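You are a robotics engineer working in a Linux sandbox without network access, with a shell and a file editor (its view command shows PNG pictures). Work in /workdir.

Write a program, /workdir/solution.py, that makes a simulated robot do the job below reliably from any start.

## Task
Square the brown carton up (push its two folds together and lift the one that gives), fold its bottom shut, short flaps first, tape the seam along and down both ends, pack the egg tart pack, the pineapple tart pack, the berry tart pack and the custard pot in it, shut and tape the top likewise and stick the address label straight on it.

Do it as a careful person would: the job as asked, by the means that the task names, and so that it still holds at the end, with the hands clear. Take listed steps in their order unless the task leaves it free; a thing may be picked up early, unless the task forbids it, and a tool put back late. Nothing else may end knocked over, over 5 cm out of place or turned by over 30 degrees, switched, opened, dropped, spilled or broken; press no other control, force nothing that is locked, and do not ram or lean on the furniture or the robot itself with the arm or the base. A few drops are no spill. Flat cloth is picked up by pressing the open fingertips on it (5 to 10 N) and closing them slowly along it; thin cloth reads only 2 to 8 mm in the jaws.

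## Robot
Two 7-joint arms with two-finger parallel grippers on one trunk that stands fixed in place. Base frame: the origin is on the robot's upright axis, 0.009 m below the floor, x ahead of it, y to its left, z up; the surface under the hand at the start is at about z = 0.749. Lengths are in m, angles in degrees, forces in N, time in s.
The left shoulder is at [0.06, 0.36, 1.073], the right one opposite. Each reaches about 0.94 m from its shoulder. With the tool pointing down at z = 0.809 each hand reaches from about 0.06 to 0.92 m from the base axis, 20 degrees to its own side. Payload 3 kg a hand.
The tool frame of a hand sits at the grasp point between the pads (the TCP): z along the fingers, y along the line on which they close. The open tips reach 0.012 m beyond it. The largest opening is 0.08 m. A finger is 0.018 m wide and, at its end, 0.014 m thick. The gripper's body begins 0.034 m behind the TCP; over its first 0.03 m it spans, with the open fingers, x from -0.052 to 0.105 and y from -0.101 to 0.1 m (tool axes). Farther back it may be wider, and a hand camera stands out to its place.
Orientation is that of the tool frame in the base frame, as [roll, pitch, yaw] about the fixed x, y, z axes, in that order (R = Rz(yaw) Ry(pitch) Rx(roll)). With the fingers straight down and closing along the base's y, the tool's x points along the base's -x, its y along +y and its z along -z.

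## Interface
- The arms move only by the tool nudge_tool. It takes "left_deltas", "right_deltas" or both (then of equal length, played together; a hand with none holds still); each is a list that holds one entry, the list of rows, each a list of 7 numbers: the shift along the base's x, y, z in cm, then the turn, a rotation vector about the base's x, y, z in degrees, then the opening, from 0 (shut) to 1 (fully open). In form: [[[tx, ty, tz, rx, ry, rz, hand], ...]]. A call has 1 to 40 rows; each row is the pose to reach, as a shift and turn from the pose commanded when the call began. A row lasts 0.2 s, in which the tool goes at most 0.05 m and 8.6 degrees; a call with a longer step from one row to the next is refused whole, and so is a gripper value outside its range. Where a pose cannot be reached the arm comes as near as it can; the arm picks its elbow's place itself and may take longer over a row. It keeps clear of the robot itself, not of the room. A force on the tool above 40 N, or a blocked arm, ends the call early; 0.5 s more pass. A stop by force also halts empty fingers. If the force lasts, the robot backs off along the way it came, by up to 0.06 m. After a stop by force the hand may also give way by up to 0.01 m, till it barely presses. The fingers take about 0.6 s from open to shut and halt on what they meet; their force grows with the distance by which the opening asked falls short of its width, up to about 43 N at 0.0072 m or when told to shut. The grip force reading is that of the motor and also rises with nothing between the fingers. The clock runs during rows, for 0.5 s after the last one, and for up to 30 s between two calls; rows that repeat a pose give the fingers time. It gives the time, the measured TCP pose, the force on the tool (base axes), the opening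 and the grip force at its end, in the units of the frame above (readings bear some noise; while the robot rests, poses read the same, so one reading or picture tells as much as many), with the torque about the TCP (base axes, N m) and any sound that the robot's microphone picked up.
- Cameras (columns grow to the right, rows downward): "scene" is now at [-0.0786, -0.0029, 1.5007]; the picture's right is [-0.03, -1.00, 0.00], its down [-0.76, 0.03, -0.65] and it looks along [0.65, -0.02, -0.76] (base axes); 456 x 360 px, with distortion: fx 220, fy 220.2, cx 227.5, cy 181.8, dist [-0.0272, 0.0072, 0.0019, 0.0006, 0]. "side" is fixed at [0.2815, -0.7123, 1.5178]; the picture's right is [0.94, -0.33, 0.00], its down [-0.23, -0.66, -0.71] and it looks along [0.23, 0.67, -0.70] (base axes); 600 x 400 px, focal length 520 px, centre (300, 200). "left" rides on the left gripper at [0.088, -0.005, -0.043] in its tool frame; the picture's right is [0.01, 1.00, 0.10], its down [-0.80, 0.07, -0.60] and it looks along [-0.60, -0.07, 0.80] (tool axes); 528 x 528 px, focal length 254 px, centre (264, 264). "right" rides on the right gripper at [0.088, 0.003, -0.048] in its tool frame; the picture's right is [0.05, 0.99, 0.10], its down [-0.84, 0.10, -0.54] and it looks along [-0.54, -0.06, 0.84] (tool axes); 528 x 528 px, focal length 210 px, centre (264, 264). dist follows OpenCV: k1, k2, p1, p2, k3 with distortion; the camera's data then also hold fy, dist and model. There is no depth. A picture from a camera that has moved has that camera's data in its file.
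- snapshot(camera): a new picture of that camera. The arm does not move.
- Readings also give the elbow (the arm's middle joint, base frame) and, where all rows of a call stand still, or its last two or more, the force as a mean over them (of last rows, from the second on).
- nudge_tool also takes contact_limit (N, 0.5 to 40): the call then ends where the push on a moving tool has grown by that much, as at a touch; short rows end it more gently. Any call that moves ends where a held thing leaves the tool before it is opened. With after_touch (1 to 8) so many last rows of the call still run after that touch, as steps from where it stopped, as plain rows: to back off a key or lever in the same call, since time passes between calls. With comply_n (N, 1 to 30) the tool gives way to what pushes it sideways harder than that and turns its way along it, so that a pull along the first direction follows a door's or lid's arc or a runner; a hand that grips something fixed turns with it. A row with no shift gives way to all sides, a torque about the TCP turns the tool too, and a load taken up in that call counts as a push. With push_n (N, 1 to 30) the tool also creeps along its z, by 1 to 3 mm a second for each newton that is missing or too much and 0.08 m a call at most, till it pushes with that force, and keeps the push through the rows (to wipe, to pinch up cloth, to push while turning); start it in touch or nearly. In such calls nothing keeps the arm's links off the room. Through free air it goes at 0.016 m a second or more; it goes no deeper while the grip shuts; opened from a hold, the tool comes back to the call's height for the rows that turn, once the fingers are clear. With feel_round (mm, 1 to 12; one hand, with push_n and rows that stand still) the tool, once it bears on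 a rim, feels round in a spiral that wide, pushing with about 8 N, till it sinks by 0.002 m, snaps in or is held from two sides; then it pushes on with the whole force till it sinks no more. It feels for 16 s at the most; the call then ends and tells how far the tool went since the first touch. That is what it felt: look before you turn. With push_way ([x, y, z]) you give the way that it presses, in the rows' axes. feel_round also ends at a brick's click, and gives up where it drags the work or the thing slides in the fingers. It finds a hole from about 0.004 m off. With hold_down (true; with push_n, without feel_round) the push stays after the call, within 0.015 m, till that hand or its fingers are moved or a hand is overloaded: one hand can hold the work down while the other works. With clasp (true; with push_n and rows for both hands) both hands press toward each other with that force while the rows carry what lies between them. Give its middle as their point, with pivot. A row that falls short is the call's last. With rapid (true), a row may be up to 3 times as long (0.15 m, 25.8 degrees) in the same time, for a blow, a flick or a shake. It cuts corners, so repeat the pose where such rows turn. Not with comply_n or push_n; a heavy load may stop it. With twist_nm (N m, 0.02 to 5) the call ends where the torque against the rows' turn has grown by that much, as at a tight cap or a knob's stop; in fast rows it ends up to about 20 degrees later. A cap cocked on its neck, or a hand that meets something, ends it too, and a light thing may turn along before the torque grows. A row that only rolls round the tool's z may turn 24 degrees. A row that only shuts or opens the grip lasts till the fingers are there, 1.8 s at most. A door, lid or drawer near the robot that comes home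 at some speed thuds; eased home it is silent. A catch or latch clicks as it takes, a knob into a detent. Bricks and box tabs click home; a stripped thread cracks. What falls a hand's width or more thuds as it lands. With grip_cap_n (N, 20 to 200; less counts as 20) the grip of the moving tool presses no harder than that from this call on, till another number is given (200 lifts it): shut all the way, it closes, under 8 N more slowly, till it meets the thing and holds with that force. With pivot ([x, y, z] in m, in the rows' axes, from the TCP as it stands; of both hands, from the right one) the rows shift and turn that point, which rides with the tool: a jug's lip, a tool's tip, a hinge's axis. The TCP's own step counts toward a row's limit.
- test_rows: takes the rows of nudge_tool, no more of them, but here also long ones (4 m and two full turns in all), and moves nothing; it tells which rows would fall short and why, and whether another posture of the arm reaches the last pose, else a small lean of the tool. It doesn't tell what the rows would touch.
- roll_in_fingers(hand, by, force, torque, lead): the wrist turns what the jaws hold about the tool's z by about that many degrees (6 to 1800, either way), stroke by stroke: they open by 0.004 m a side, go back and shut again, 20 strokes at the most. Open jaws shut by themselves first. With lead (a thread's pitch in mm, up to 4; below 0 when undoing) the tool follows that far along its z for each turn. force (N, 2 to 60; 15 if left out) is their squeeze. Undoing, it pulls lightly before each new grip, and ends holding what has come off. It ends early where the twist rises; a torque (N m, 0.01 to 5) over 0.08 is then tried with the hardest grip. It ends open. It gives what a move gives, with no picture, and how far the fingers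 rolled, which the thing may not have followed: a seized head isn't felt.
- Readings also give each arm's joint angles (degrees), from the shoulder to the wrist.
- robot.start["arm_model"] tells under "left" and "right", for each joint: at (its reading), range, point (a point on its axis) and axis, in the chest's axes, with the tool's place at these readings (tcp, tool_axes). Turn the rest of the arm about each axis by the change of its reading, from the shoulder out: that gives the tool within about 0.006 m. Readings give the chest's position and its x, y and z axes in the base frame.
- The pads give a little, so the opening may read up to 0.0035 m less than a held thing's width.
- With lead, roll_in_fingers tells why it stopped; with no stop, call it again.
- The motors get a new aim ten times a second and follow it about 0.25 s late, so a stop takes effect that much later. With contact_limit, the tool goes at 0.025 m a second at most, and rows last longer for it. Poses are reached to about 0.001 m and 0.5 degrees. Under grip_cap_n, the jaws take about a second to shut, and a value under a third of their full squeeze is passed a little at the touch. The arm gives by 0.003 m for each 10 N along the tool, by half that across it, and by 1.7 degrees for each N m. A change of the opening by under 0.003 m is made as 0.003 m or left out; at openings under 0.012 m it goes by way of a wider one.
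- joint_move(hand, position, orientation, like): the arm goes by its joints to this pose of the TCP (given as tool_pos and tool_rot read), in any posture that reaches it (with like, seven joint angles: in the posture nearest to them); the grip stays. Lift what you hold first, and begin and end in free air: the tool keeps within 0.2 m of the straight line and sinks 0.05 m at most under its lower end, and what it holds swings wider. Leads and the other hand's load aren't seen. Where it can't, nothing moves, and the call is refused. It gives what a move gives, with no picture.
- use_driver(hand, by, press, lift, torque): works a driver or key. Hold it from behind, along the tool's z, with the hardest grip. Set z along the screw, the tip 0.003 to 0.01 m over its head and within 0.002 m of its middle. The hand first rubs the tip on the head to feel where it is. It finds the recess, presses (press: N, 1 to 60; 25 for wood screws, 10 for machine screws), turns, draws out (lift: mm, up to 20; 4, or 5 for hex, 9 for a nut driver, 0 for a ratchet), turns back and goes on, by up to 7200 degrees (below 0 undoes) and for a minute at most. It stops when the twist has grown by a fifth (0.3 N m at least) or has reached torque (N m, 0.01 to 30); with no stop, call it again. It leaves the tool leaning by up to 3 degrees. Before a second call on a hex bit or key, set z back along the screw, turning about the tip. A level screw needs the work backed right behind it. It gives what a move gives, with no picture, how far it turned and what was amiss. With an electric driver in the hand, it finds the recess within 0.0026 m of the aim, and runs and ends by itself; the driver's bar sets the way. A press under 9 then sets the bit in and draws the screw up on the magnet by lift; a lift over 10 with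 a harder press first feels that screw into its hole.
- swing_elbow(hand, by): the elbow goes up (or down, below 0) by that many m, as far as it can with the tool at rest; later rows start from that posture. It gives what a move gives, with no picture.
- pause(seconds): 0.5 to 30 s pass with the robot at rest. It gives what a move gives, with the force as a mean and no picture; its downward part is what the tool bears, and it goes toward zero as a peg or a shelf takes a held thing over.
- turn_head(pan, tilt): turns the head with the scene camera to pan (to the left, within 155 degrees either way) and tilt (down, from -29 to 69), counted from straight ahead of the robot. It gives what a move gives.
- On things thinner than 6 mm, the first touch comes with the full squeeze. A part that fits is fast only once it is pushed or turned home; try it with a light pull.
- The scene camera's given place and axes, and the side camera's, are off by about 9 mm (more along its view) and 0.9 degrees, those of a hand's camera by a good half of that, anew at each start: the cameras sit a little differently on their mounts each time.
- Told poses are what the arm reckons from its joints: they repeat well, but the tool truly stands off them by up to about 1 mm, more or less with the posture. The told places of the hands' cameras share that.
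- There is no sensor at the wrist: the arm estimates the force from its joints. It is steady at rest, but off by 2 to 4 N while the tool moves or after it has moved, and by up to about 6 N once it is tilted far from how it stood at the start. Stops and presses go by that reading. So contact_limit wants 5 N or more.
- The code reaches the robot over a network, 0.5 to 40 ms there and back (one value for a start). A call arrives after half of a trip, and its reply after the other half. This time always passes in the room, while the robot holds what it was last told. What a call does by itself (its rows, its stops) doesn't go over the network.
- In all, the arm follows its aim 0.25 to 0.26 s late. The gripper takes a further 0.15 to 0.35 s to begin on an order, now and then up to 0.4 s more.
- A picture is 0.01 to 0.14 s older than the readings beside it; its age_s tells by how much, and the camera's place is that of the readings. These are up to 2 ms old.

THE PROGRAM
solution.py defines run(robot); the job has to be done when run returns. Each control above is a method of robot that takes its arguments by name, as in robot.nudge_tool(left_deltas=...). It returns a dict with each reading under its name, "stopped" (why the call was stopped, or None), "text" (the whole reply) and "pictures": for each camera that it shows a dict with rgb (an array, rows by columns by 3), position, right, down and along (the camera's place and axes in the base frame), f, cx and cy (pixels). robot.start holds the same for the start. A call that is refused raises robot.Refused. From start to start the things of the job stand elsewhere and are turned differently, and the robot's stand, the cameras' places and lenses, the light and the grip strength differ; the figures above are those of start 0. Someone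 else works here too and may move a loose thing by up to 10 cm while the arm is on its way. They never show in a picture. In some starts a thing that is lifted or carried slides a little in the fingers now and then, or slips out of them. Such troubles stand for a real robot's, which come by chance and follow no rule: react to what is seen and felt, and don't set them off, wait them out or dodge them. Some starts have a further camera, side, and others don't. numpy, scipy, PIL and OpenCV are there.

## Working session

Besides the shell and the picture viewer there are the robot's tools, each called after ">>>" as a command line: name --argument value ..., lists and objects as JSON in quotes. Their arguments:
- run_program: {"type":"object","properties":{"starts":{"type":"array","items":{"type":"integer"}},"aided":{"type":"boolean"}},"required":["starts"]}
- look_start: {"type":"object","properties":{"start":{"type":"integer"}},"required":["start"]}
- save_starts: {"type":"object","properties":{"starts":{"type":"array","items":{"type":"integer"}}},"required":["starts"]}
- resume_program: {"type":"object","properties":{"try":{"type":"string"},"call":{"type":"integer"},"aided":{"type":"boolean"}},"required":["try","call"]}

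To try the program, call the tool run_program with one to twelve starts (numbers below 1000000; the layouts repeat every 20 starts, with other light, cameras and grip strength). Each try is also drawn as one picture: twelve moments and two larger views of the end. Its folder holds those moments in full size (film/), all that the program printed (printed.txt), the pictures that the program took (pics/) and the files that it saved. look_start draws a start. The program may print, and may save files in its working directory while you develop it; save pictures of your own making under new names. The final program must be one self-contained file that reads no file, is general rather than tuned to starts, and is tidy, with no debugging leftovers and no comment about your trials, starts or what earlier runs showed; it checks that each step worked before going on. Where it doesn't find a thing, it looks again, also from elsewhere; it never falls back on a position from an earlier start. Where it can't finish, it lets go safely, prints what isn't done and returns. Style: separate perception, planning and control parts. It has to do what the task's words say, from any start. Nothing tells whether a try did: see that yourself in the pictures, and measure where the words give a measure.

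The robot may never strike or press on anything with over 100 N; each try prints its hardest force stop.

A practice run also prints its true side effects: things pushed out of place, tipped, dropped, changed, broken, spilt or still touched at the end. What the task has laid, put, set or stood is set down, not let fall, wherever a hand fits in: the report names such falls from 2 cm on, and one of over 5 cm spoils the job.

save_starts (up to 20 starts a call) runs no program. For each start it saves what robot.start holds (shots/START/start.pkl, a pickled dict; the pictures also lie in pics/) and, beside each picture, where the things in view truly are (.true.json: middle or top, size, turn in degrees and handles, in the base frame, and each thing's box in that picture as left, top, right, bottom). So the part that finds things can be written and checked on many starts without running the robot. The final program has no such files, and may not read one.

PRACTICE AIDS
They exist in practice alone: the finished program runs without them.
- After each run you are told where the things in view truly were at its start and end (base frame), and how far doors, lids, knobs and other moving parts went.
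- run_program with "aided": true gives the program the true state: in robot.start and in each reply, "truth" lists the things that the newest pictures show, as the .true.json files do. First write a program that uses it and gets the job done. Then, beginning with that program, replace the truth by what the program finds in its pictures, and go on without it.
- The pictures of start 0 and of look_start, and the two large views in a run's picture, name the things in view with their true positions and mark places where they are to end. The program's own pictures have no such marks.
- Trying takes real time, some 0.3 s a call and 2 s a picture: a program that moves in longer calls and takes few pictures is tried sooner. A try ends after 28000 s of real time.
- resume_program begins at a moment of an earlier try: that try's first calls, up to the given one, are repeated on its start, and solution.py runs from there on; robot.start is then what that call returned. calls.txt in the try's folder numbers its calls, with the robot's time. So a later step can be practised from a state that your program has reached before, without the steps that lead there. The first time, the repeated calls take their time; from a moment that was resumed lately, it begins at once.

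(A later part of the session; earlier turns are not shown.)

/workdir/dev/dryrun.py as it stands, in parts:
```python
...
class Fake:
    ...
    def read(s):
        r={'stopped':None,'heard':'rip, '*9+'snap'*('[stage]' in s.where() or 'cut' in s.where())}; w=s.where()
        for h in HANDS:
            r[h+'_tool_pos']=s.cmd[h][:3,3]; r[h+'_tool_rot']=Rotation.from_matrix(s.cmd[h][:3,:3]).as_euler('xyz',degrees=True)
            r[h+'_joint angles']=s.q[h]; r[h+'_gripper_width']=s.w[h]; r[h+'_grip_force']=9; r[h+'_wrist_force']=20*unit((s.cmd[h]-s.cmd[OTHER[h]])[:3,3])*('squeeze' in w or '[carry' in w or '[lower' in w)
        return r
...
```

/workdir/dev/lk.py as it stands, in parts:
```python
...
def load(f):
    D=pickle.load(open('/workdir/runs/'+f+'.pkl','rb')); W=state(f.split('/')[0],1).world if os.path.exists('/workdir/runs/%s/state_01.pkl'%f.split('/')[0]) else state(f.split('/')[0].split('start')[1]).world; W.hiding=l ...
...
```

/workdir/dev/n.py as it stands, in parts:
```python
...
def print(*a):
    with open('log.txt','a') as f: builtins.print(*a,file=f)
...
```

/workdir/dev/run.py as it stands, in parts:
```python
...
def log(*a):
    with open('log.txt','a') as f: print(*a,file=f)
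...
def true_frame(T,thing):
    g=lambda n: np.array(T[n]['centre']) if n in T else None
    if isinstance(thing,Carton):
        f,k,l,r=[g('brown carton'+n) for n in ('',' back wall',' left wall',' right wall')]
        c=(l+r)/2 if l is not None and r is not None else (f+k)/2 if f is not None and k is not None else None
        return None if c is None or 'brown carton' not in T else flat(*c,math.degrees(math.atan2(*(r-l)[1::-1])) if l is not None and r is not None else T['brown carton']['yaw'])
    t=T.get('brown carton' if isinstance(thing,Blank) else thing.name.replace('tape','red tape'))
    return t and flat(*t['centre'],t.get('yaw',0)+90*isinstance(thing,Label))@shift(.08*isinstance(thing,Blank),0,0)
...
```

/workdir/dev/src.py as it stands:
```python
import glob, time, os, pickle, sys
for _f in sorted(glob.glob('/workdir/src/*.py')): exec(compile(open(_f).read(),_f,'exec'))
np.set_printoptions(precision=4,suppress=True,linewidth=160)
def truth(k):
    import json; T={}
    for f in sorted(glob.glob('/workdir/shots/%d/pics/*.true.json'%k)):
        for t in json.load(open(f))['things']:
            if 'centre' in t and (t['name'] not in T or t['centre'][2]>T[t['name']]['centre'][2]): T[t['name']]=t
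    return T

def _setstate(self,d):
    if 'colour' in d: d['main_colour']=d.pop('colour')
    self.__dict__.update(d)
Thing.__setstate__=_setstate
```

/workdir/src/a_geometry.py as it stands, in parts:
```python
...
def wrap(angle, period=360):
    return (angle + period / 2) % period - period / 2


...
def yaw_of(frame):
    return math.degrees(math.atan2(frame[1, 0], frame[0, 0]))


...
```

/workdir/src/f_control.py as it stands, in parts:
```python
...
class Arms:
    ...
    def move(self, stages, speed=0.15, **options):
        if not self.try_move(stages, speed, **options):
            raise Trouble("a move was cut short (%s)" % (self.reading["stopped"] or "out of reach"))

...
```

>>> resume_program --try "080_start56" --call 512 --aided true

```text
start 56: the program ran to its end; ended at 1018 s after 98 calls; force stops 0; side effects: none; picture: runs/083_start56/film.png
truly, at the start (base frame, m): brown carton middle [0.473, -0.025, 0.738], turned -85.0 degrees; egg tart pack middle [0.32, 0.179, 0.755], turned 76.0 degrees; brown carton inside top [0.428, -0.029, 0.82], turned -85.0 degrees; pineapple tart pack middle [0.437, 0.175, 0.755], turned -5.0 degrees; berry tart pack middle [0.695, -0.012, 0.755], turned 99.0 degrees; custard pot middle [0.549, 0.128, 0.763], turned 94.0 degrees; address label middle [0.735, -0.339, 0.812], turned -105.0 degrees; folded white t-shirt middle [0.473, 0.45, 0.786], turned -88.0 degrees; folded white t-shirt middle [0.483, 0.458, 0.765], turned -87.0 degrees; folded white t-shirt middle [0.48, 0.449, 0.746], turned -89.0 degrees; brown carton back wall middle [0.487, -0.184, 0.748], turned to 178.0 degrees (shut 90.0, open 0.0); brown carton back top flap middle [0.578, -0.176, 0.748], turned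 to 0.0 degrees (shut 90.0, open 0.0); brown carton back bottom flap middle [0.396, -0.192, 0.748], turned to 0.0 degrees (shut 90.0, open 0.0); red tape gun middle [0.487, -0.379, 0.766], turned 17.0 degrees; white t-shirt middle [0.802, 0.452, 0.782], its own corners (two of the hem, then the upper outer ends) [[0.902, 0.413, 0.738], [0.87, 0.43, 0.738], [0.898, 0.495, 0.767], [0.897, 0.481, 0.74]], the middle of its top edge [0.743, 0.471, 0.815], 12% lying open; brown carton left top flap middle [0.556, 0.023, 0.745], turned to 0.0 degrees (shut 90.0, open 0.0)
truly, at the end (base frame, m): brown carton middle [0.61, -0.031, 0.789], turned -63.0 degrees; egg tart pack middle [0.499, 0.013, 0.762], turned 29.0 degrees; brown carton inside top [0.538, -0.068, 0.744], turned -63.0 degrees; pineapple tart pack middle [0.578, -0.138, 0.762], turned 25.0 degrees; berry tart pack middle [0.543, -0.07, 0.758], turned 28.0 degrees; custard pot middle [0.542, -0.069, 0.803], turned -134.0 degrees; address label middle [0.735, -0.339, 0.812], turned -105.0 degrees; brown carton left top flap middle [0.483, 0.038, 0.876], turned to 0.0 degrees (shut 90.0, open 0.0); brown carton back top flap middle [0.438, -0.124, 0.865], turned to -51.0 degrees (shut 90.0, open 0.0); brown carton right top flap middle [0.594, -0.179, 0.876], turned to -0.2 degrees (shut 90.0, open 0.0); brown carton front top flap middle [0.638, -0.017, 0.866], turned to -50.1 degrees (shut 90.0, open 0.0); brown carton left wall middle [0.483, 0.038, 0.789], turned to 88.3 degrees (shut 90.0, open 0.0); brown carton back wall middle [0.467, -0.11, 0.789], turned to 91.7 degrees (shut 90.0, open 0.0); brown carton right wall middle [0.594, -0.179, 0.789], turned to 88.3 degrees (shut 90.0, open 0.0); brown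 carton left bottom flap middle [0.503, 0.002, 0.742], turned to 89.9 degrees (shut 90.0, open 0.0); brown carton right bottom flap middle [0.574, -0.143, 0.742], turned to 89.9 degrees (shut 90.0, open 0.0)
truly, parts that move: brown carton back wall turns from 90 (shut) to 0 (open) degrees: 178 at the start, 91.7 to 178 on the way, 91.7 at the end; brown carton back top flap turns from 90 (shut) to 0 (open) degrees: 0 at the start, -51 to 0 on the way, -51 at the end; brown carton back bottom flap turns from 90 (shut) to 0 (open) degrees: 0 at the start, 0 to 90.2 on the way, 90.2 at the end; brown carton left top flap turns from 90 (shut) to 0 (open) degrees: 0 at the start, 0 to 0 on the way, 0 at the end; brown carton right top flap turns from 90 (shut) to 0 (open) degrees: -0.2 at the start, -0.2 to -0.2 on the way, -0.2 at the end; brown carton front top flap turns from 90 (shut) to 0 (open) degrees: -50.1 at the start, -50.1 to -50.1 on the way, -50.1 at the end; brown carton left wall turns from 90 (shut) to 0 (open) degrees: 88.3 at the start, 88.3 to 88.3 on the way, 88.3 at the end; brown carton right wall turns from 90 (shut) to 0 (open) degrees: 88.3 at the start, 88.3 to 88.3 on the way, 88.3 at the end
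Trouble: the custard pot is no longer where it was.
```

```bash
cd /workdir && dev/lg 083_start56 13 13 130 | grep -v refused | tail -n +15 | sed 's/[kf]tf-5.//g'
```

```text
 still#536 custard p 0.18 off 16 err 8.9,0.4,-0.0 ! NO
 see#544 custard p rls 0.09 moved 0 err 8.9,0.4,-0.0 ! FAILED
 see#544 custard p rls 0.09 0.28 0.89 0.91 0.60 moved 35 err 0.0,-25.3,0.0 
!! Trouble: the custard pot is no longer where it was.
 see#551 carton rls 0.79 moved 0 err 0.7,1.0,0.8 
 still#561 custard p 0.77 off 2 err 0.0,-25.3,0.0 
 .562 feel_way([near]) R[1,-1,2] w64.6  
 still#564 custard p 0.59 off 5 err 0.0,-25.3,0.0 
 .565 expect(not touch(*[down],limit=10 R[0,-2,2] w64.6  
 still#567 custard p 0.61 off 9 err 0.0,-25.3,0.0 
 .568 grip({hand: thing[width] - SQUEEZE R[2,-2,1] w50.5g12  
 .569 leave R[0,-1,-1] w50.5g12  
 .572 feel_way([near]) R[-1,-2,1] w50.5g12  
 .573 touch(*[down]) R[0,-1,0] w50.5g11  !{'stopped': 'row 11 (right hand): touch'}
 .574 grip({hand: opening}) R[0,-1,1] w64.5  
 .575 leave]) R[-2,-2,1] w64.5  
 see#577 custard p r 0.94 moved 0 err 0.4,0.3,-0.0 
 still#581 custard p 0.93 off 0 err 0.4,0.3,-0.0 
 .582 feel_way([near]) R[0,-1,0] w64.5  
 still#584 custard p 0.95 off 0 err 0.4,0.3,-0.0 
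 .585 expect(not touch(*[down],limit=10 R[1,-2,1] w64.5  
 still#587 custard p 0.85 off 0 err 0.4,0.3,-0.0 
 .588 grip({hand: thing[width] - SQUEEZE R[1,-2,1] w50.7g12  
 .589 leave R[2,-1,-2] w50.7g11  
 still#594 carton 0.73 off 4 err 0.7,1.0,0.8 
 .597 near R[3,-2,-1] w50.7g12   
 .598 touch(*[down]) R[0,-1,-1] w50.7g12   
 .599 grip({hand: opening}) R[0,-1,0] w62.7   
 .600 clear R[0,-2,1] w62.7   
 .601 leave]) R[1,-1,-1] w62.7   
 still#603 custard p 0.87 off 3 err 2.8,-0.5,-0.0 
 see#610 carton rls 0.80 moved 0 err 0.8,1.0,0.7 
 T ('stard pot',[0.542,-0.069,0.803],-134.0,0,None)
```

```bash
cd /workdir && rm -rf runs/x54 runs/x_start1054; dev/go 0 99 "" 3
```

```text
(no output)
```

>>> run_program --starts '[62,79,43,46,47,51]' --aided true

```text
start 62: the program ran to its end; ended at 1287 s after 778 calls; force stops 0; side effects: none; picture: runs/084_start62/film.png
truly, at the start (base frame, m): brown carton middle [0.407, -0.009, 0.741], turned -87.0 degrees; egg tart pack middle [0.458, 0.231, 0.757], turned -73.0 degrees; brown carton inside top [0.363, -0.011, 0.823], turned -87.0 degrees; pineapple tart pack middle [0.633, 0.213, 0.757], turned -71.0 degrees; berry tart pack middle [0.359, 0.208, 0.757], turned 90.0 degrees; custard pot middle [0.668, 0.089, 0.77], turned 62.0 degrees; address label middle [0.732, -0.376, 0.814], turned -89.0 degrees; red tape gun middle [0.522, -0.369, 0.768], turned 53.0 degrees; brown carton back top flap middle [0.506, -0.164, 0.751], turned to 0.0 degrees (shut 90.0, open 0.0); folded white t-shirt middle [0.52, 0.458, 0.788], turned -94.0 degrees; brown carton right wall middle [0.417, -0.209, 0.744], turned to 2.0 degrees (shut 90.0, open 0.0); brown carton back wall middle [0.415, -0.169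, 0.751], turned to 178.0 degrees (shut 90.0, open 0.0); folded white t-shirt middle [0.531, 0.465, 0.768], turned -93.0 degrees; label feeder middle [0.758, -0.375, 0.777], turned -89.0 degrees; folded white t-shirt middle [0.527, 0.456, 0.748], turned -95.0 degrees; brown carton right bottom flap middle [0.33, -0.213, 0.744], turned to -0.0 degrees (shut 90.0, open 0.0)
truly, at the end (base frame, m): egg tart pack middle [0.482, -0.014, 0.764], turned 70.0 degrees; brown carton inside top [0.56, -0.051, 0.747], turned -23.0 degrees; pineapple tart pack middle [0.642, -0.08, 0.764], turned 65.0 degrees; berry tart pack middle [0.565, -0.048, 0.76], turned 68.0 degrees; custard pot middle [0.563, -0.047, 0.808], turned 177.0 degrees; address label middle [0.544, -0.09, 0.844], turned -112.0 degrees
truly, parts that move: brown carton back top flap turns from 90 (shut) to 0 (open) degrees: 0 at the start, -88.2 to 90.2 on the way, 90.1 at the end; brown carton right wall turns from 90 (shut) to 0 (open) degrees: 2 at the start, 2 to 134.9 on the way, 89.5 at the end; brown carton back wall turns from 90 (shut) to 0 (open) degrees: 178 at the start, 45.1 to 178 on the way, 90.5 at the end; brown carton right bottom flap turns from 90 (shut) to 0 (open) degrees: -0 at the start, -0 to 145.4 on the way, 89.7 at the end; brown carton back bottom flap turns from 90 (shut) to 0 (open) degrees: 0 at the start, 0 to 90.3 on the way, 90 at the end; brown carton front top flap turns from 90 (shut) to 0 (open) degrees: 0 at the start, -86.2 to 90.2 on the way, 90.1 at the end; brown carton left top flap turns from 90 (shut) to 0 (open) degrees: 0 at the start, 0 to 118.2 on the way, 89.8 at the end; brown carton left wall turns from 90 (shut) to 0 (open) degrees: 2 at the start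, 2 to 134.9 on the way, 89.5 at the end
Trouble: the egg tart pack has been moved.
Trouble: a move was cut short (stopped in row 5 (right hand): the held thing left the tool; the commanded pose is now the measured one).

start 79: the program ran to its end; ended at 1243 s after 745 calls; force stops 0; side effects: none; picture: runs/084_start79/film.png
truly, at the start (base frame, m): brown carton middle [0.658, -0.056, 0.742], turned -90.0 degrees; egg tart pack middle [0.531, 0.155, 0.756], turned -87.0 degrees; brown carton inside top [0.613, -0.056, 0.823], turned -90.0 degrees; pineapple tart pack middle [0.639, 0.128, 0.756], turned -110.0 degrees; berry tart pack middle [0.743, 0.163, 0.756], turned -91.0 degrees; custard pot middle [0.867, -0.081, 0.767], turned 55.0 degrees; address label middle [0.875, -0.457, 0.815], turned -60.0 degrees; folded white t-shirt middle [0.685, 0.39, 0.789], turned -93.0 degrees; brown carton right bottom flap middle [0.572, -0.257, 0.745], turned to -0.0 degrees (shut 90.0, open 0.0); brown carton back bottom flap middle [0.568, -0.216, 0.751], turned to 0.0 degrees (shut 90.0, open 0.0); folded white t-shirt middle [0.696, 0.397, 0.769], turned -92.0 degrees; folded white t-shirt middle [0.692, 0.388, 0.749], turned -95.0 degrees; red tape gun middle [0.62, -0.433, 0.769], turned 5.0 degrees; brown carton left wall middle [0.658, -0.016, 0.748], turned to 2.0 degrees (shut 90.0, open 0.0); brown carton right wall middle [0.659, -0.256, 0.745], turned to 2.0 degrees (shut 90.0, open 0.0); brown carton back wall middle [0.659, -0.216, 0.751], turned to 178.0 degrees (shut 90.0, open 0.0)
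truly, at the end (base frame, m): brown carton middle [0.592, 0.025, 0.792], turned -23.0 degrees; egg tart pack middle [0.488, -0.01, 0.763], turned 69.0 degrees; brown carton inside top [0.56, -0.051, 0.748], turned -23.0 degrees; pineapple tart pack middle [0.637, -0.08, 0.763], turned 66.0 degrees; berry tart pack middle [0.563, -0.049, 0.759], turned -112.0 degrees; custard pot middle [0.562, -0.049, 0.802], turned 75.0 degrees; address label middle [0.544, -0.088, 0.845], turned 68.0 degrees
truly, parts that move: brown carton right bottom flap turns from 90 (shut) to 0 (open) degrees: -0 at the start, -0 to 145.9 on the way, 89.7 at the end; brown carton back bottom flap turns from 90 (shut) to 0 (open) degrees: 0 at the start, 0 to 90.3 on the way, 90 at the end; brown carton left wall turns from 90 (shut) to 0 (open) degrees: 2 at the start, 2 to 135 on the way, 89.5 at the end; brown carton right wall turns from 90 (shut) to 0 (open) degrees: 2 at the start, 2 to 135 on the way, 89.5 at the end; brown carton back wall turns from 90 (shut) to 0 (open) degrees: 178 at the start, 45 to 178 on the way, 90.5 at the end; brown carton left top flap turns from 90 (shut) to 0 (open) degrees: 0 at the start, 0 to 118.9 on the way, 89.9 at the end; brown carton left bottom flap turns from 90 (shut) to 0 (open) degrees: 0 at the start, 0 to 143.9 on the way, 89.7 at the end; brown carton front top flap turns from 90 (shut) to 0 (open) degrees: 0 at the start, -85.7 to 90.2 on the way, 90.1 at the end
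Trouble: a move was cut short (stopped in row 5 (left hand): the held thing left the tool; the commanded pose is now the measured one).

start 43: the program ran to its end; ended at 1138 s after 685 calls; force stops 0; side effects: none; picture: runs/084_start43/film.png
truly, at the start (base frame, m): brown carton middle [0.554, -0.062, 0.74], turned -131.0 degrees; egg tart pack middle [0.592, 0.18, 0.754], turned -102.0 degrees; brown carton inside top [0.521, -0.033, 0.822], turned -131.0 degrees; pineapple tart pack middle [0.514, 0.212, 0.754], turned -107.0 degrees; berry tart pack middle [0.407, 0.103, 0.754], turned -74.0 degrees; custard pot middle [0.684, 0.147, 0.765], turned 175.0 degrees; address label middle [0.806, -0.39, 0.814], turned -107.0 degrees; folded white t-shirt middle [0.587, 0.44, 0.787], turned -96.0 degrees; folded white t-shirt middle [0.599, 0.447, 0.767], turned -95.0 degrees; folded white t-shirt middle [0.594, 0.438, 0.747], turned -97.0 degrees; red tape gun middle [0.557, -0.41, 0.767], turned 47.0 degrees; brown carton back top flap middle [0.518, -0.243, 0.75], turned to 0.0 degrees (shut 90.0, open 0.0); brown carton left bottom flap middle [0.515, 0.026, 0.747], turned to 0.0 degrees (shut 90.0, open 0.0); brown carton back wall middle [0.449, -0.182, 0.75], turned to 178.0 degrees (shut 90.0, open 0.0); brown carton front top flap middle [0.623, -0.122, 0.74], turned to 0.0 degrees (shut 90.0, open 0.0); brown carton front bottom flap middle [0.485, -0.002, 0.74], turned to 0.0 degrees (shut 90.0, open 0.0)
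truly, at the end (base frame, m): brown carton middle [0.59, 0.024, 0.791], turned -22.0 degrees; egg tart pack middle [0.484, -0.016, 0.762], turned 69.0 degrees; brown carton inside top [0.559, -0.051, 0.746], turned -22.0 degrees; pineapple tart pack middle [0.642, -0.08, 0.762], turned -113.0 degrees; berry tart pack middle [0.563, -0.05, 0.758], turned 68.0 degrees; custard pot middle [0.562, -0.049, 0.801], turned -76.0 degrees; address label middle [0.542, -0.09, 0.843], turned -112.0 degrees
truly, parts that move: brown carton back top flap turns from 90 (shut) to 0 (open) degrees: 0 at the start, -88.8 to 90.3 on the way, 90.2 at the end; brown carton left bottom flap turns from 90 (shut) to 0 (open) degrees: 0 at the start, 0 to 144.6 on the way, 89.7 at the end; brown carton back wall turns from 90 (shut) to 0 (open) degrees: 178 at the start, 45 to 178 on the way, 90.6 at the end; brown carton front top flap turns from 90 (shut) to 0 (open) degrees: 0 at the start, -87 to 90.3 on the way, 90.2 at the end; brown carton front bottom flap turns from 90 (shut) to 0 (open) degrees: 0 at the start, 0 to 90.3 on the way, 90 at the end; brown carton left wall turns from 90 (shut) to 0 (open) degrees: 2 at the start, 2 to 135 on the way, 89.4 at the end; brown carton left top flap turns from 90 (shut) to 0 (open) degrees: 0 at the start, 0 to 119 on the way, 89.9 at the end; brown carton back bottom flap turns from 90 (shut) to 0 (open) degrees: 0 at the start, 0 to 90.3 on the way, 90 at the end

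start 46: the program ran to its end; ended at 760 s after 450 calls; force stops 0; side effects: none; picture: runs/084_start46/film.png
truly, at the start (base frame, m): brown carton middle [0.459, -0.077, 0.751], turned -81.0 degrees; egg tart pack middle [0.381, 0.103, 0.767], turned 178.0 degrees; brown carton inside top [0.415, -0.084, 0.833], turned -81.0 degrees; pineapple tart pack middle [0.533, 0.136, 0.767], turned 78.0 degrees; berry tart pack middle [0.622, 0.098, 0.767], turned -91.0 degrees; custard pot middle [0.664, -0.102, 0.779], turned -11.0 degrees; address label middle [0.79, -0.438, 0.824], turned -112.0 degrees; folded white t-shirt middle [0.526, 0.396, 0.798], turned -95.0 degrees; folded white t-shirt middle [0.537, 0.403, 0.778], turned -94.0 degrees; folded white t-shirt middle [0.533, 0.394, 0.758], turned -96.0 degrees; red tape gun middle [0.445, -0.439, 0.778], turned -3.0 degrees; brown carton left top flap middle [0.539, -0.023, 0.758], turned to 0.0 degrees (shut 90.0, open 0.0); brown carton right top flap middle [0.578, -0.26, 0.754], turned to -0.0 degrees (shut 90.0, open 0.0); brown carton back wall middle [0.485, -0.234, 0.76], turned to 178.0 degrees (shut 90.0, open 0.0); brown carton back top flap middle [0.575, -0.22, 0.76], turned to 0.0 degrees (shut 90.0, open 0.0); brown carton left wall middle [0.453, -0.037, 0.758], turned to 2.0 degrees (shut 90.0, open 0.0)
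truly, at the end (base frame, m): brown carton middle [0.473, -0.151, 0.881], turned -59.0 degrees; egg tart pack middle [0.411, 0.18, 0.767], turned 178.0 degrees; brown carton inside top [0.542, -0.108, 0.925], turned -59.0 degrees; pineapple tart pack middle [0.533, 0.136, 0.767], turned 78.0 degrees; berry tart pack middle [0.651, 0.141, 0.767], turned -61.0 degrees; custard pot middle [0.691, -0.358, 0.779], turned -10.0 degrees; address label middle [0.79, -0.438, 0.824], turned -112.0 degrees; brown carton right bottom flap middle [0.586, -0.178, 0.927], turned to 90.0 degrees (shut 90.0, open 0.0); brown carton left bottom flap middle [0.5, -0.04, 0.927], turned to 90.0 degrees (shut 90.0, open 0.0); brown carton right wall middle [0.606, -0.213, 0.881], turned to 89.2 degrees (shut 90.0, open 0.0); brown carton left wall middle [0.48, -0.005, 0.881], turned to 89.2 degrees (shut 90.0, open 0.0); brown carton front bottom flap middle [0.507, -0.13, 0.931], turned to 90.3 degrees (shut 90.0, open 0.0); brown carton back bottom flap middle [0.579, -0.088, 0.931], turned to 90.3 degrees (shut 90.0, open 0.0); brown carton back wall middle [0.613, -0.067, 0.881], turned to 90.8 degrees (shut 90.0, open 0.0); brown carton right top flap middle [0.606, -0.213, 0.793], turned to 0.0 degrees (shut 90.0, open 0.0); brown carton left top flap middle [0.48, -0.005, 0.793], turned to -0.0 degrees (shut 90.0, open 0.0)
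truly, parts that move: brown carton left top flap turns from 90 (shut) to 0 (open) degrees: 0 at the start, 0 to 0 on the way, -0 at the end; brown carton right top flap turns from 90 (shut) to 0 (open) degrees: -0 at the start, -0 to -0 on the way, 0 at the end; brown carton back wall turns from 90 (shut) to 0 (open) degrees: 178 at the start, 45 to 178 on the way, 90.8 at the end; brown carton back top flap turns from 90 (shut) to 0 (open) degrees: 0 at the start, -1.2 to 1 on the way, -1 at the end; brown carton left wall turns from 90 (shut) to 0 (open) degrees: 2 at the start, 2 to 135 on the way, 89.2 at the end; brown carton back bottom flap turns from 90 (shut) to 0 (open) degrees: 0 at the start, 0 to 90.3 on the way, 90.3 at the end; brown carton front top flap turns from 90 (shut) to 0 (open) degrees: 0 at the start, 0 to 1.2 on the way, 0.1 at the end; brown carton front bottom flap turns from 90 (shut) to 0 (open) degrees: 0 at the start, 0 to 90.3 on the way, 90.3 at the end
Trouble: the tape does not cover the seam and both ends.
Trouble: a move was cut short (stopped in row 4 (right hand): the held thing left the tool; the commanded pose is now the measured one).
Trouble: the tape does not cover the seam and both ends.
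gave up at 6 tape the bottom

start 47: the program ran to its end; ended at 1263 s after 772 calls; force stops 0; side effects: none; picture: runs/084_start47/film.png
truly, at the start (base frame, m): brown carton middle [0.545, -0.084, 0.748], turned -93.0 degrees; egg tart pack middle [0.749, 0.047, 0.763], turned 93.0 degrees; brown carton inside top [0.5, -0.082, 0.83], turned -93.0 degrees; pineapple tart pack middle [0.452, 0.104, 0.763], turned -102.0 degrees; berry tart pack middle [0.573, 0.135, 0.763], turned 97.0 degrees; custard pot middle [0.815, -0.152, 0.776], turned -75.0 degrees; address label middle [0.814, -0.477, 0.821], turned -81.0 degrees; brown carton back wall middle [0.538, -0.243, 0.757], turned to 178.0 degrees (shut 90.0, open 0.0); brown carton back top flap middle [0.629, -0.248, 0.757], turned to 0.0 degrees (shut 90.0, open 0.0); brown carton back bottom flap middle [0.447, -0.239, 0.757], turned to 0.0 degrees (shut 90.0, open 0.0); red tape gun middle [0.538, -0.431, 0.775], turned -10.0 degrees; brown carton front top flap middle [0.636, -0.088, 0.748], turned to 0.0 degrees (shut 90.0, open 0.0); brown carton front bottom flap middle [0.454, -0.08, 0.748], turned to 0.0 degrees (shut 90.0, open 0.0); brown carton left wall middle [0.547, -0.044, 0.755], turned to 2.0 degrees (shut 90.0, open 0.0); brown carton left top flap middle [0.634, -0.048, 0.755], turned to 0.0 degrees (shut 90.0, open 0.0); brown carton left bottom flap middle [0.459, -0.04, 0.755], turned to 0.0 degrees (shut 90.0, open 0.0)
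truly, at the end (base frame, m): brown carton middle [0.591, 0.025, 0.799], turned -23.0 degrees; egg tart pack middle [0.482, -0.014, 0.77], turned 70.0 degrees; brown carton inside top [0.56, -0.05, 0.754], turned -23.0 degrees; pineapple tart pack middle [0.643, -0.086, 0.77], turned 68.0 degrees; berry tart pack middle [0.563, -0.047, 0.767], turned 68.0 degrees; custard pot middle [0.561, -0.047, 0.813], turned 84.0 degrees; address label middle [0.544, -0.087, 0.851], turned 69.0 degrees
truly, parts that move: brown carton back wall turns from 90 (shut) to 0 (open) degrees: 178 at the start, 45 to 178 on the way, 90.4 at the end; brown carton back top flap turns from 90 (shut) to 0 (open) degrees: 0 at the start, -88 to 90.3 on the way, 90.2 at the end; brown carton back bottom flap turns from 90 (shut) to 0 (open) degrees: 0 at the start, 0 to 90.3 on the way, 90 at the end; brown carton front top flap turns from 90 (shut) to 0 (open) degrees: 0 at the start, -87.1 to 90.3 on the way, 90.2 at the end; brown carton front bottom flap turns from 90 (shut) to 0 (open) degrees: 0 at the start, 0 to 90.3 on the way, 90 at the end; brown carton left wall turns from 90 (shut) to 0 (open) degrees: 2 at the start, 2 to 135 on the way, 89.6 at the end; brown carton left top flap turns from 90 (shut) to 0 (open) degrees: 0 at the start, 0 to 118.6 on the way, 89.9 at the end; brown carton left bottom flap turns from 90 (shut) to 0 (open) degrees: 0 at the start, 0 to 145.4 on the way, 89.7 at the end
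Trouble: the berry tart pack has been moved.

start 51: the program ran to its end; ended at 1224 s after 710 calls; force stops 0; side effects: none; picture: runs/084_start51/film.png
truly, at the start (base frame, m): brown carton middle [0.618, 0.074, 0.734], turned -96.0 degrees; egg tart pack middle [0.453, 0.247, 0.75], turned 69.0 degrees; brown carton inside top [0.574, 0.078, 0.816], turned -96.0 degrees; pineapple tart pack middle [0.698, 0.271, 0.75], turned -73.0 degrees; berry tart pack middle [0.545, 0.286, 0.75], turned -76.0 degrees; custard pot middle [0.785, 0.016, 0.76], turned 150.0 degrees; address label middle [0.846, -0.253, 0.808], turned -120.0 degrees; brown carton back bottom flap middle [0.512, -0.076, 0.744], turned to 0.0 degrees (shut 90.0, open 0.0); brown carton back wall middle [0.603, -0.085, 0.744], turned to 178.0 degrees (shut 90.0, open 0.0); brown carton back top flap middle [0.693, -0.094, 0.744], turned to 0.0 degrees (shut 90.0, open 0.0); folded white t-shirt middle [0.605, 0.547, 0.782], turned -89.0 degrees; red tape gun middle [0.608, -0.268, 0.762], turned -10.0 degrees; brown carton front bottom flap middle [0.527, 0.083, 0.734], turned to 0.0 degrees (shut 90.0, open 0.0); folded white t-shirt middle [0.616, 0.555, 0.761], turned -88.0 degrees; folded white t-shirt middle [0.613, 0.545, 0.742], turned -91.0 degrees; brown carton left bottom flap middle [0.535, 0.122, 0.741], turned to 0.0 degrees (shut 90.0, open 0.0)
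truly, at the end (base frame, m): brown carton middle [0.591, 0.024, 0.785], turned -23.0 degrees; egg tart pack middle [0.482, -0.019, 0.757], turned 73.0 degrees; brown carton inside top [0.559, -0.051, 0.74], turned -23.0 degrees; pineapple tart pack middle [0.637, -0.081, 0.757], turned 65.0 degrees; berry tart pack middle [0.562, -0.049, 0.753], turned 68.0 degrees; custard pot middle [0.56, -0.054, 0.798], turned 178.0 degrees; address label middle [0.543, -0.09, 0.838], turned -112.0 degrees
truly, parts that move: brown carton back bottom flap turns from 90 (shut) to 0 (open) degrees: 0 at the start, 0 to 90.3 on the way, 90 at the end; brown carton back wall turns from 90 (shut) to 0 (open) degrees: 178 at the start, 45 to 178 on the way, 90.6 at the end; brown carton back top flap turns from 90 (shut) to 0 (open) degrees: 0 at the start, -89.9 to 90.3 on the way, 90.2 at the end; brown carton front bottom flap turns from 90 (shut) to 0 (open) degrees: 0 at the start, 0 to 90.3 on the way, 90 at the end; brown carton left bottom flap turns from 90 (shut) to 0 (open) degrees: 0 at the start, 0 to 145.5 on the way, 89.7 at the end; brown carton left wall turns from 90 (shut) to 0 (open) degrees: 2 at the start, 2 to 135 on the way, 89.4 at the end; brown carton left top flap turns from 90 (shut) to 0 (open) degrees: 0 at the start, 0 to 120.1 on the way, 89.9 at the end; brown carton front top flap turns from 90 (shut) to 0 (open) degrees: 0 at the start, -87.5 to 90.3 on the way, 90.2 at the end
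```

```bash
cd /workdir && dev/ov 084 62 79 43 46 47 51
```

```text
--- 62
1: .103 touch(*[bend home],limit=10) R[0,2,2] w49.6 !{'row 8 (right hand): touch'}
10: still#357 egg tart 0.07 off 23 err -89.2,26.5,0.9 ! NO
10:!! Trouble: the egg tart pack has been moved.
10: see#376 egg tart lrs 0.18 moved 0 err -89.2,26.5,0.9 ! FAILED
13: ~slid custard p [1. 4. 6.] tilt 0 (5)
17: .654 touch(*[lower],limit=10) L[-1,2,0] w59.9 R[2,0,-1] w59.9 !{'row 5 (left hand): touch'}
18: still#695 carton 0.47 off 3 err -0.2,0.5,0.1 ! NO
18: .716 touch(down,limit=10) L[0,0,2] w29.7 !{'row 5 (left hand): touch'}
30: .737 move([leave],0.1) R[0,1,0] w0.0 !{'row 5 (right hand): the held thing left the tool'}
--- 79
11: .410 move([leave],0.1) L[1,0,0] w45.9 !{'row 5 (left hand): the held thing left the tool'}
--- 43
1: .85 touch(*[bend home],limit=10) R[1,-1,4] w50.0 !{'row 13 (right hand): touch'}
16: ~slid tape gun [ 3. -4. 1.] tilt 90 (90)
--- 46
1: .132 touch(*[bend home],limit=10) R[-1,1,2] w50.4 !{'row 13 (right hand): touch'}
6: ~slid tape gun [1. 6. 1.] tilt 87 (90)
6: ~slid tape gun [3. 1. 2.] tilt 89 (90)
6: ~slid tape gun [-3. 12. 4.] tilt 83 (90)
6: ~slid tape gun [-7. 17. 5.] tilt 77 (90)
6: ~slid tape gun [ 10. -12. 14.] tilt 83 (90)
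6: ~slid tape gun [ 9. -1. 2.] tilt 31 (31)
6:!! Trouble: the tape does not cover the seam and both ends.
6: .350 move([leave],0.1) R[-1,0,-1] w0.0 !{'row 4 (right hand): the held thing left the tool'}
6: ~slid tape gun [ 0. -0. -2.] tilt 2 (1)
6: ~slid tape gun [-6. 12. 0.] tilt 83 (90)
6: ~slid tape gun [-9. 17. 2.] tilt 76 (90)
6: ~slid tape gun [ 7. -11. 12.] tilt 83 (90)
6: ~slid tape gun [ 6. -0. -3.] tilt 32 (32)
6:!! Trouble: the tape does not cover the seam and both ends.
6:!!! gave up 3 attempts have failed
--- 47
1: still#72 berry tar 0.11 off 23 err 20.1,56.4,2.6 ! NO
1:!! Trouble: the berry tart pack has been moved.
1: see#97 berry tar lrs 0.17 moved 0 err 20.1,56.4,2.6 ! FAILED
1: .123 touch(*[bend home],limit=10) R[-3,1,3] w50.2 !{'row 9 (right hand): touch'}
17: .688 touch(*[lower],limit=10) L[-3,0,0] w60.1 R[1,1,1] w60.1 !{'row 5 (left hand): touch'}
--- 51
1: .107 touch(*[bend home],limit=10) R[-4,0,5] w50.0 !{'row 13 (right hand): touch'}
```

```bash
cd /workdir && dev/lg 084_start46 6 6 140 | grep -v "refused\|still#" | head -48; for k in 62 79 43 47 51; do dev/lg 084_start$k 6 6 | grep -m1 "cap_n=200" | awk '{print $NF}'; grep taped runs/084_start$k/log.txt | awk '{printf $2" "}'; done
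```

```text
== 6 tape the bottom @253 t450 (526s)
 .260 feel_way([near]) R[-1,-1,2] w50.0 fbf52 rbf88 
 .263 expect(not touch(*[down],limit=10 R[1,0,4] w50.0 fbf52 rbf88 
 .266 grip({hand: 0},grip_cap_n=200) R[-1,0,1] w22.0g21 fbf52 rbf88 
 .267 leave R[2,0,-3] w22.0g21 kbf52 fbf52 rbf88 
 reach cost 0.60
 .282 hold L[0,1,15] w66.6 R[0,0,-4] w22.0g21 
 .283 near R[0,-1,-3] w22.0g20 
 .284 first end R[1,-2,-4] w22.5g21 !'rip,rip'}
 .285 tack R[0,-1,7] w25.2g21 
 ~slid tape gun [1. 6. 1.] tilt 87 (90)
 .286 make way L[1,-1,0] w67.8 
 .287 seam R[0,0,-1] w22.8g20 !'rip,rip,rip,rip,rip'}
 ~slid tape gun [3. 1. 2.] tilt 89 (90)
 .288 come back L[1,0,0] w19.7 
 .289 hold again L[-3,3,14] w19.5 
 .290 last end R[-1,0,4] w28.1g21 !'rip'}
 ~slid tape gun [-3. 12. 4.] tilt 83 (90)
 .291 stage R[1,0,1] w29.3g21 
 .292 stage R[-1,0,4] w29.7g21 
 .293 stage R[-1,2,4] w30.0g21 
 .294 stage R[-1,1,4] w30.4g21 
 .295 stage R[-1,1,5] w30.9g21 
 .296 stage R[-2,1,5] w31.4g21 
 ~slid tape gun [-7. 17. 5.] tilt 77 (90)
 .297 stage R[-1,2,6] w32.1g21 
 .298 stage R[0,1,6] w32.3g21 
 .299 stage R[-2,2,6] w32.6g21 
 .300 leave L[-1,0,-1] w19.7 R[-1,-1,-1] w31.6g21 
 .303 reach(whole()) L[-1,1,0] w19.7 R[0,0,-4] w25.6g21 !'snap'}
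 ~slid tape gun [ 10. -12. 14.] tilt 83 (90)
 ~slid tape gun [ 9. -1. 2.] tilt 31 (31)
 .306 feel_way([near]) R[1,0,-2] w22.0g21 
 .307 touch(*[down]) R[0,1,-2] w22.0g21 
 .308 grip({hand: opening}) R[1,1,2] w50.0 
 .309 leave]) R[1,0,0] w50.0 
 see#311 tape gun r 0.79 moved 12 err -0.2,0.0,-0.2 
 .315 seam,ends = eyes.measure_tape() L[0,-1,0] w79.9 R[-1,0,0] w79.9 
 see#318 carton lr 0.82 moved 11 err 0.7,0.7,0.4 
 taped 124/124
 taped 124/124
 taped 2/50
 taped 50/50
!! Trouble: the tape does not cover the seam and both ends.
 see#325 carton rls 0.73 0.73 0.73 0.46 moved 2 err 2.3,0.8,0.2 
 see#325 carton rls 0.71 0.70 0.17 0.71 moved 11 err 2.1,0.6,0.2 
 see#335 egg tart lrs 0.92 moved 1 err -0.8,0.8,-0.1 
 .343 feel_way([near]) R[0,-1,0] w50.0 
fbf52
124/124 124/124 50/50 48/50 124/124 124/124 50/50 50/50 fbf52
124/124 124/124 50/50 48/50 124/124 124/124 50/50 50/50 fbf52
124/124 124/124 50/50 50/50 124/124 124/124 50/50 50/50 rbf88
124/124 124/124 50/50 50/50 124/124 124/124 50/50 50/50 fbf52
124/124 124/124 50/50 50/50 124/124 124/124 50/50 50/50 
```

View /workdir/runs/084_start46/ends.png

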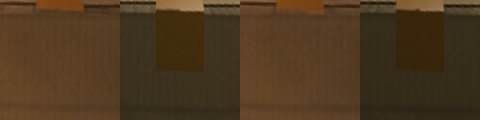

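```bash
cd /workdir && python3 - <<'EOF'
import glob,re
rows=[]
for f in sorted(glob.glob('runs/0[6-8]*_start*/log.txt')):
    if int(f[5:8])<70: continue
    cur=None
    for l in open(f):
        m=re.search(r'R\[(.*?)\] w([\d.]+)g(\d+)',l)
        if '[tack]' in l and m: cur=dict(f=f[5:16].replace('start',''),g=int(m[3]),w=[m[2]],n=0,snap=0,t=[]); rows.append(cur)
        elif cur and '[last end]' in l and m: cur['w'].append(m[2])
        elif cur and 'move([stage]' in l and m: cur['n']+=1; cur['last']=m[2]; cur['snap']='snap' in l
        elif cur and 'taped' in l and '/50' in l: cur['t'].append(l.split()[1][:-3])
for r in sorted(rows,key=lambda r:r['g']): print(r['f'],r['g'],*r['w'],r.get('last'),'n%d'%r['n'],'S'*r['snap'],*r['t'][:1],end=' | ')
EOF
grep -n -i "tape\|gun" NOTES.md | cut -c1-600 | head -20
```

```text
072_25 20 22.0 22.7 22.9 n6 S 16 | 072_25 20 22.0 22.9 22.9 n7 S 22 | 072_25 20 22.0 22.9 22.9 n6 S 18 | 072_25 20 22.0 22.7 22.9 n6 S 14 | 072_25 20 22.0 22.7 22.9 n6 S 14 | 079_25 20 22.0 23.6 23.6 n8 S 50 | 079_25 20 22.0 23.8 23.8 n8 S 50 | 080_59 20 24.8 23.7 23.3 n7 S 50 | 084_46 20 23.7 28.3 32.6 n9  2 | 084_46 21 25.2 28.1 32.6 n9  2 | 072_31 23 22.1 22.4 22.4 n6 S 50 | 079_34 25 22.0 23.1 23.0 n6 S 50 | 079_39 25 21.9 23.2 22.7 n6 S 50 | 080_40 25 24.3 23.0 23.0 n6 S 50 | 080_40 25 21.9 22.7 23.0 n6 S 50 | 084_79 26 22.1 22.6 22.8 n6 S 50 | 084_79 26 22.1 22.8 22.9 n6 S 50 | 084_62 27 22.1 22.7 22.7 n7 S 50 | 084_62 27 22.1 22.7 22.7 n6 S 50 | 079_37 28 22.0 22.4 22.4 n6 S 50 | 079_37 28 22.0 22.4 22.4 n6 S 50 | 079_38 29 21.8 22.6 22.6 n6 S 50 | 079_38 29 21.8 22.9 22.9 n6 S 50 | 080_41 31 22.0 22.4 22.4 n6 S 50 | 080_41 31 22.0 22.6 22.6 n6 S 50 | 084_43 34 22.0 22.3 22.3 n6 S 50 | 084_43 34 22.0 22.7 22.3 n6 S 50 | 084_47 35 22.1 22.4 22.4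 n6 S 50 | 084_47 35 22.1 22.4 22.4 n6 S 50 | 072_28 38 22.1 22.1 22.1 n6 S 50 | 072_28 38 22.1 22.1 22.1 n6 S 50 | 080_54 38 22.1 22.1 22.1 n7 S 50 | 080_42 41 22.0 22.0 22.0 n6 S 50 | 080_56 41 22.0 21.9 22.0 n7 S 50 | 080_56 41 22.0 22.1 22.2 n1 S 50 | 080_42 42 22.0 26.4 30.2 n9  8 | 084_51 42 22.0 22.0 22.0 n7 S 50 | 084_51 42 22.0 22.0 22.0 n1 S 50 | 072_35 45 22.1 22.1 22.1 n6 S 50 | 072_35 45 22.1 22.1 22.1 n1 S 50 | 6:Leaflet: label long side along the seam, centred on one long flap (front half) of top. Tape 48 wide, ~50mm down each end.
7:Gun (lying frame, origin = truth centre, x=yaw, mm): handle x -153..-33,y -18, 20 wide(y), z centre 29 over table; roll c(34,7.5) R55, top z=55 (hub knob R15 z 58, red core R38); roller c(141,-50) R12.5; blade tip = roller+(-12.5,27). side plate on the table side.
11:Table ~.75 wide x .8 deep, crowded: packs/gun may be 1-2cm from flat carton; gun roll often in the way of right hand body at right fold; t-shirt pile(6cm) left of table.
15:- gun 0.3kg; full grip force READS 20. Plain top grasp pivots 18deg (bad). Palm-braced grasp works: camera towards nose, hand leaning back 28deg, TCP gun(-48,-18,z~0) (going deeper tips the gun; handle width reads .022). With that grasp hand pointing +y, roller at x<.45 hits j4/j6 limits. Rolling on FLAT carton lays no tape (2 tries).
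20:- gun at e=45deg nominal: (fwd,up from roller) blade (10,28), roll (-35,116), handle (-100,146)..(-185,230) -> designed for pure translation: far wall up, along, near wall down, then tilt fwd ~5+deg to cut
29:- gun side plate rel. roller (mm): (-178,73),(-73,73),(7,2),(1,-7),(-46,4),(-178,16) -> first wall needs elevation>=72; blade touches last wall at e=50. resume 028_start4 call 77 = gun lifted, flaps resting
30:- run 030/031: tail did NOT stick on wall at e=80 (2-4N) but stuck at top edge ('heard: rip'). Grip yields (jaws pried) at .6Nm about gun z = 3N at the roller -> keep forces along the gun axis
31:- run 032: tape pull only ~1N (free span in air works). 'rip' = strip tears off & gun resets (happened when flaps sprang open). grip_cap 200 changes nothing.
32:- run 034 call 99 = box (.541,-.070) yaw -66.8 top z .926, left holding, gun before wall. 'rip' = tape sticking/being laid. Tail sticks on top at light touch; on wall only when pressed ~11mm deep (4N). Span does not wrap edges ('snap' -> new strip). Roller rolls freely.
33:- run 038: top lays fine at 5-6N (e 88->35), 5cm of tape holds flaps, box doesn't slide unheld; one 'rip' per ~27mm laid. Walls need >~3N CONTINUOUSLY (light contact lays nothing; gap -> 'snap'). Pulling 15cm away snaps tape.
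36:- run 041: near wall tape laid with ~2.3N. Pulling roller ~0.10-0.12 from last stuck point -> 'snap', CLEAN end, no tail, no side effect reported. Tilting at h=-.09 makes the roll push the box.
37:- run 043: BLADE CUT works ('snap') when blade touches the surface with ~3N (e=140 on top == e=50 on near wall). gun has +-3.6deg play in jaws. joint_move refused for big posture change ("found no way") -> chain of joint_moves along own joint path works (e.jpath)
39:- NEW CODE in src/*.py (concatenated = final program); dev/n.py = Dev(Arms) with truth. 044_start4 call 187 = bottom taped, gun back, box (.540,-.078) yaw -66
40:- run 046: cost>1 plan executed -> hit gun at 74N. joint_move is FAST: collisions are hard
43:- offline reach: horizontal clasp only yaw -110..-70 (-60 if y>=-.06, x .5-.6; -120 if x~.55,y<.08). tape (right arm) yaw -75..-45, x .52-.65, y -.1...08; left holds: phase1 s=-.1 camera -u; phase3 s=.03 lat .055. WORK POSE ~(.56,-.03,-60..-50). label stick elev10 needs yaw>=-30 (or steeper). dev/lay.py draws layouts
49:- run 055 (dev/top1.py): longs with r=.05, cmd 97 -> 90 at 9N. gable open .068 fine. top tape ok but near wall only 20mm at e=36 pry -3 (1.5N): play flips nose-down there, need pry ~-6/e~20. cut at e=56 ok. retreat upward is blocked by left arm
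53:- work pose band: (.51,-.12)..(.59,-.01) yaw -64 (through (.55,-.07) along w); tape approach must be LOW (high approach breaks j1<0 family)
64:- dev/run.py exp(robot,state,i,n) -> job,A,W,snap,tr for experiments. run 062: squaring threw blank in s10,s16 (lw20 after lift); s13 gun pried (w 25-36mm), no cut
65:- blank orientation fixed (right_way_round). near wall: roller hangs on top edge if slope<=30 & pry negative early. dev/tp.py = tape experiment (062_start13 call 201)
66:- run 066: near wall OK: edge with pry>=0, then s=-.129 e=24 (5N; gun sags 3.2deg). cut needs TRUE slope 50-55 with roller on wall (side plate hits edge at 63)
```

```bash
cd /workdir && grep -h "^ h 0" runs/084_start*/log.txt runs/080_start{59,40}/log.txt runs/079_start25/log.txt | awk '{print $2,$3,$(NF-4)}' | tr '\n' '|'; echo; dev/lg 084_start46 5 6 140 | grep "see#\|still#" | head -8; dev/lg 079_start25 6 6 140 | grep -A22 "hold L" | cut -c1-60 | tr '\n' '|'; cat dev/tp.py; ls runs/084_start46/pics | sed -n '95,112p' | tr '\n' ' '
```

```text
0.7378 (0.7380) 0.4,-1.5,-0.1|0.7489 (0.7490) -0.3,-1.7,-0.3|0.7466 (0.7460) -0.1,-0.6,-0.6|0.7318 (0.7320) -1.2,0.1,-0.4|0.7398 (0.7390) 1.1,0.2,-0.7|0.7408 (0.7400) -0.7,-0.7,-0.4|0.7402 (0.7400) 0.2,1.0,-0.2|0.7481 (0.7480) 0.1,1.0,0.2|0.7498 (0.7490) 0.4,0.1,-0.3|
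 still#241 carton 0.62 off 3 err 1.5,0.5,0.2 
 see#253 carton rls 0.78 moved 3 err 2.0,-0.1,-0.1 bottom+y=52.1 bottom-y=51.5 
 still#259 tape gun 0.74 off 2 err -1.1,-1.2,-0.5 
 still#262 tape gun 0.57 off 1 err -1.1,-1.2,-0.5 
 still#265 tape gun 0.71 off 3 err -0.1,-1.2,-0.5 
 still#281 carton 0.63 off 2 err 2.0,-0.1,-0.1 
 see#311 tape gun r 0.79 moved 12 err -0.2,0.0,-0.2 
 see#318 carton lr 0.82 moved 11 err 0.7,0.7,0.4 
 .259 hold L[0,3,12] w66.8 R[0,0,-4] w22.0g20 | .260 near R[1,-3,-4] w22.0g20 | .261 first end R[2,-4,-4] w22.7g20 !'rip'}| .262 tack R[1,-3,8] w22.0g20 !'rip,rip'}| .263 make way L[1,0,-2] w67.7 | .264 seam R[2,-1,2] w22.7g20 !'rip,rip,rip,rip'}| .265 come back L[1,1,-2] w20.0 | .266 hold again L[-3,5,11] w20.0 | .267 last end R[-1,3,-3] w23.6g20 !'rip,rip,rip'}| ~slid tape gun [ 3. -5. 1.] tilt 91 (90)| .268 stage R[1,0,-3] w23.6g20 | .269 stage R[2,1,-4] w23.6g20 | .270 stage R[2,0,-4] w23.6g20 | .271 stage R[2,1,-5] w23.6g20 | .272 stage R[1,-2,-4] w23.6g20 | .273 stage R[1,0,-4] w23.6g20 | .274 stage R[1,-2,-4] w23.6g20 | .275 stage R[0,2,-3] w23.6g20 !'snap'}| .276 leave L[0,0,-2] w20.0 R[2,-3,-4] w23.4g20 | ~slid tape gun [ 2. -0. -3.] tilt 1 (0)| .282 feel_way([near]) R[1,-2,-5] w22.0g20 | .283 touch(*[down]) R[1,0,-1] w22.0g20 !{'stopped': 'row 11| .284 grip({hand: opening}) R[1,0,1] w50.0 |from run import *
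def true(t,G,D):
    c,h=at(inv(G),t['centre']),at(inv(G),t['handles'][0]); a=math.degrees(math.atan2(*(c-h)[1::-1]))-10.95
    return 'nose %.1f slide %.0f roller %s'%(a,1000*c[0],np.round(1000*at(inv(D)@G@flat(*c-.029*Z,a),Gun.ROLLER)[::2]))
def setup(robot,state,i,n):
    job,A,W,snap,tr=exp(robot,state,i,n); A.opening['right']=0; W.held['right']=W.gun,GUN_GRIP; spy=A.robot; D=W.carton.deck()
    def go(stages,speed=.03):
        for st in stages:
            A.sounds.clear(); spy.mute=1; A.move([st],speed,settle=2); spy.mute=0; t=spy.seen.get('red tape gun'); G=A.pose('right')@inv(GUN_GRIP); r=lambda v,k=1000:np.round(k*v).astype(int).tolist()
            log(spy.n,'cmd',r(at(inv(D)@G,Gun.ROLLER)[::2]),'F',r((A.force('right')+4.5*Z)@D[:3,:3],1),'w%.1f'%(1000*A.width('right')),t and true(t,G,D),*A.sounds)
            if 'snap' in A.sounds: break
    def look():
        A.park('right'); A.reach([{'left':D@tips((-.2,0,.06),-Z,-X)}]); A.grip({'left':.08}); snap('left')
    return job,A,W,go,look
225_scene.json 225_scene.png 232_left.json 232_left.png 233_right.json 233_right.png 234_scene.json 234_scene.png 249_right.json 249_right.png 250_left.json 250_left.png 251_scene.json 251_scene.png 255_left.json 255_left.png 256_right.json 256_right.png 
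```

```bash
cd /workdir/dev && cat > t_.py <<'EOF'
from lk import *
from run import true_frame
import re
for f in sorted(glob.glob('/workdir/runs/0[78]*_start*/log.txt')):
    d=f[:-8]
    if int(d.split('/')[-1][:3])<79: continue
    L=open(f).read().split('\n'); out=''
    for i,l in enumerate(L):
        if 'taped' in l and 'see#' in L[i-1]:
            n=int(re.search(r'see#(\d+)',L[i-1])[1]); D=pickle.load(open(d+'/look_%04d.pkl'%n,'rb')); F=true_frame(D['T'],D['thing'])
            out+=' %s%.0f'%((1000*at(inv(D['thing'].frame),F[:3,3])[:2]).round().astype(int).tolist(),wrap(yaw_of(F)-yaw_of(D['thing'].frame),180))
    if out: print(d.split('/')[-1].replace('start',''),out,end=' | ')
EOF
python3 t_.py
```

```text
079_25  [1, 1]0 [1, 0]0 | 079_34  [0, -1]0 | 079_37  [2, 0]1 [2, 1]0 | 079_38  [2, -1]1 [1, -1]0 | 079_39  [0, 0]0 | 080_40  [1, -1]0 [2, -1]0 | 080_41  [3, -1]1 [2, -1]0 | 080_42  [-5, 0]0 [-8, -1]0 | 080_54  [3, -1]1 | 080_56  [3, -1]2 [2, 0]1 | 080_59  [1, 0]0 | 084_43  [2, -2]1 [1, 0]0 | 084_46  [4, -1]3 [2, 1]1 | 084_47  [0, -1]1 [2, 0]0 | 084_51  [3, 0]1 [3, 1]1 | 084_62  [3, 0]1 [2, -1]0 | 084_79  [1, 0]1 [1, -1]0 | 
```

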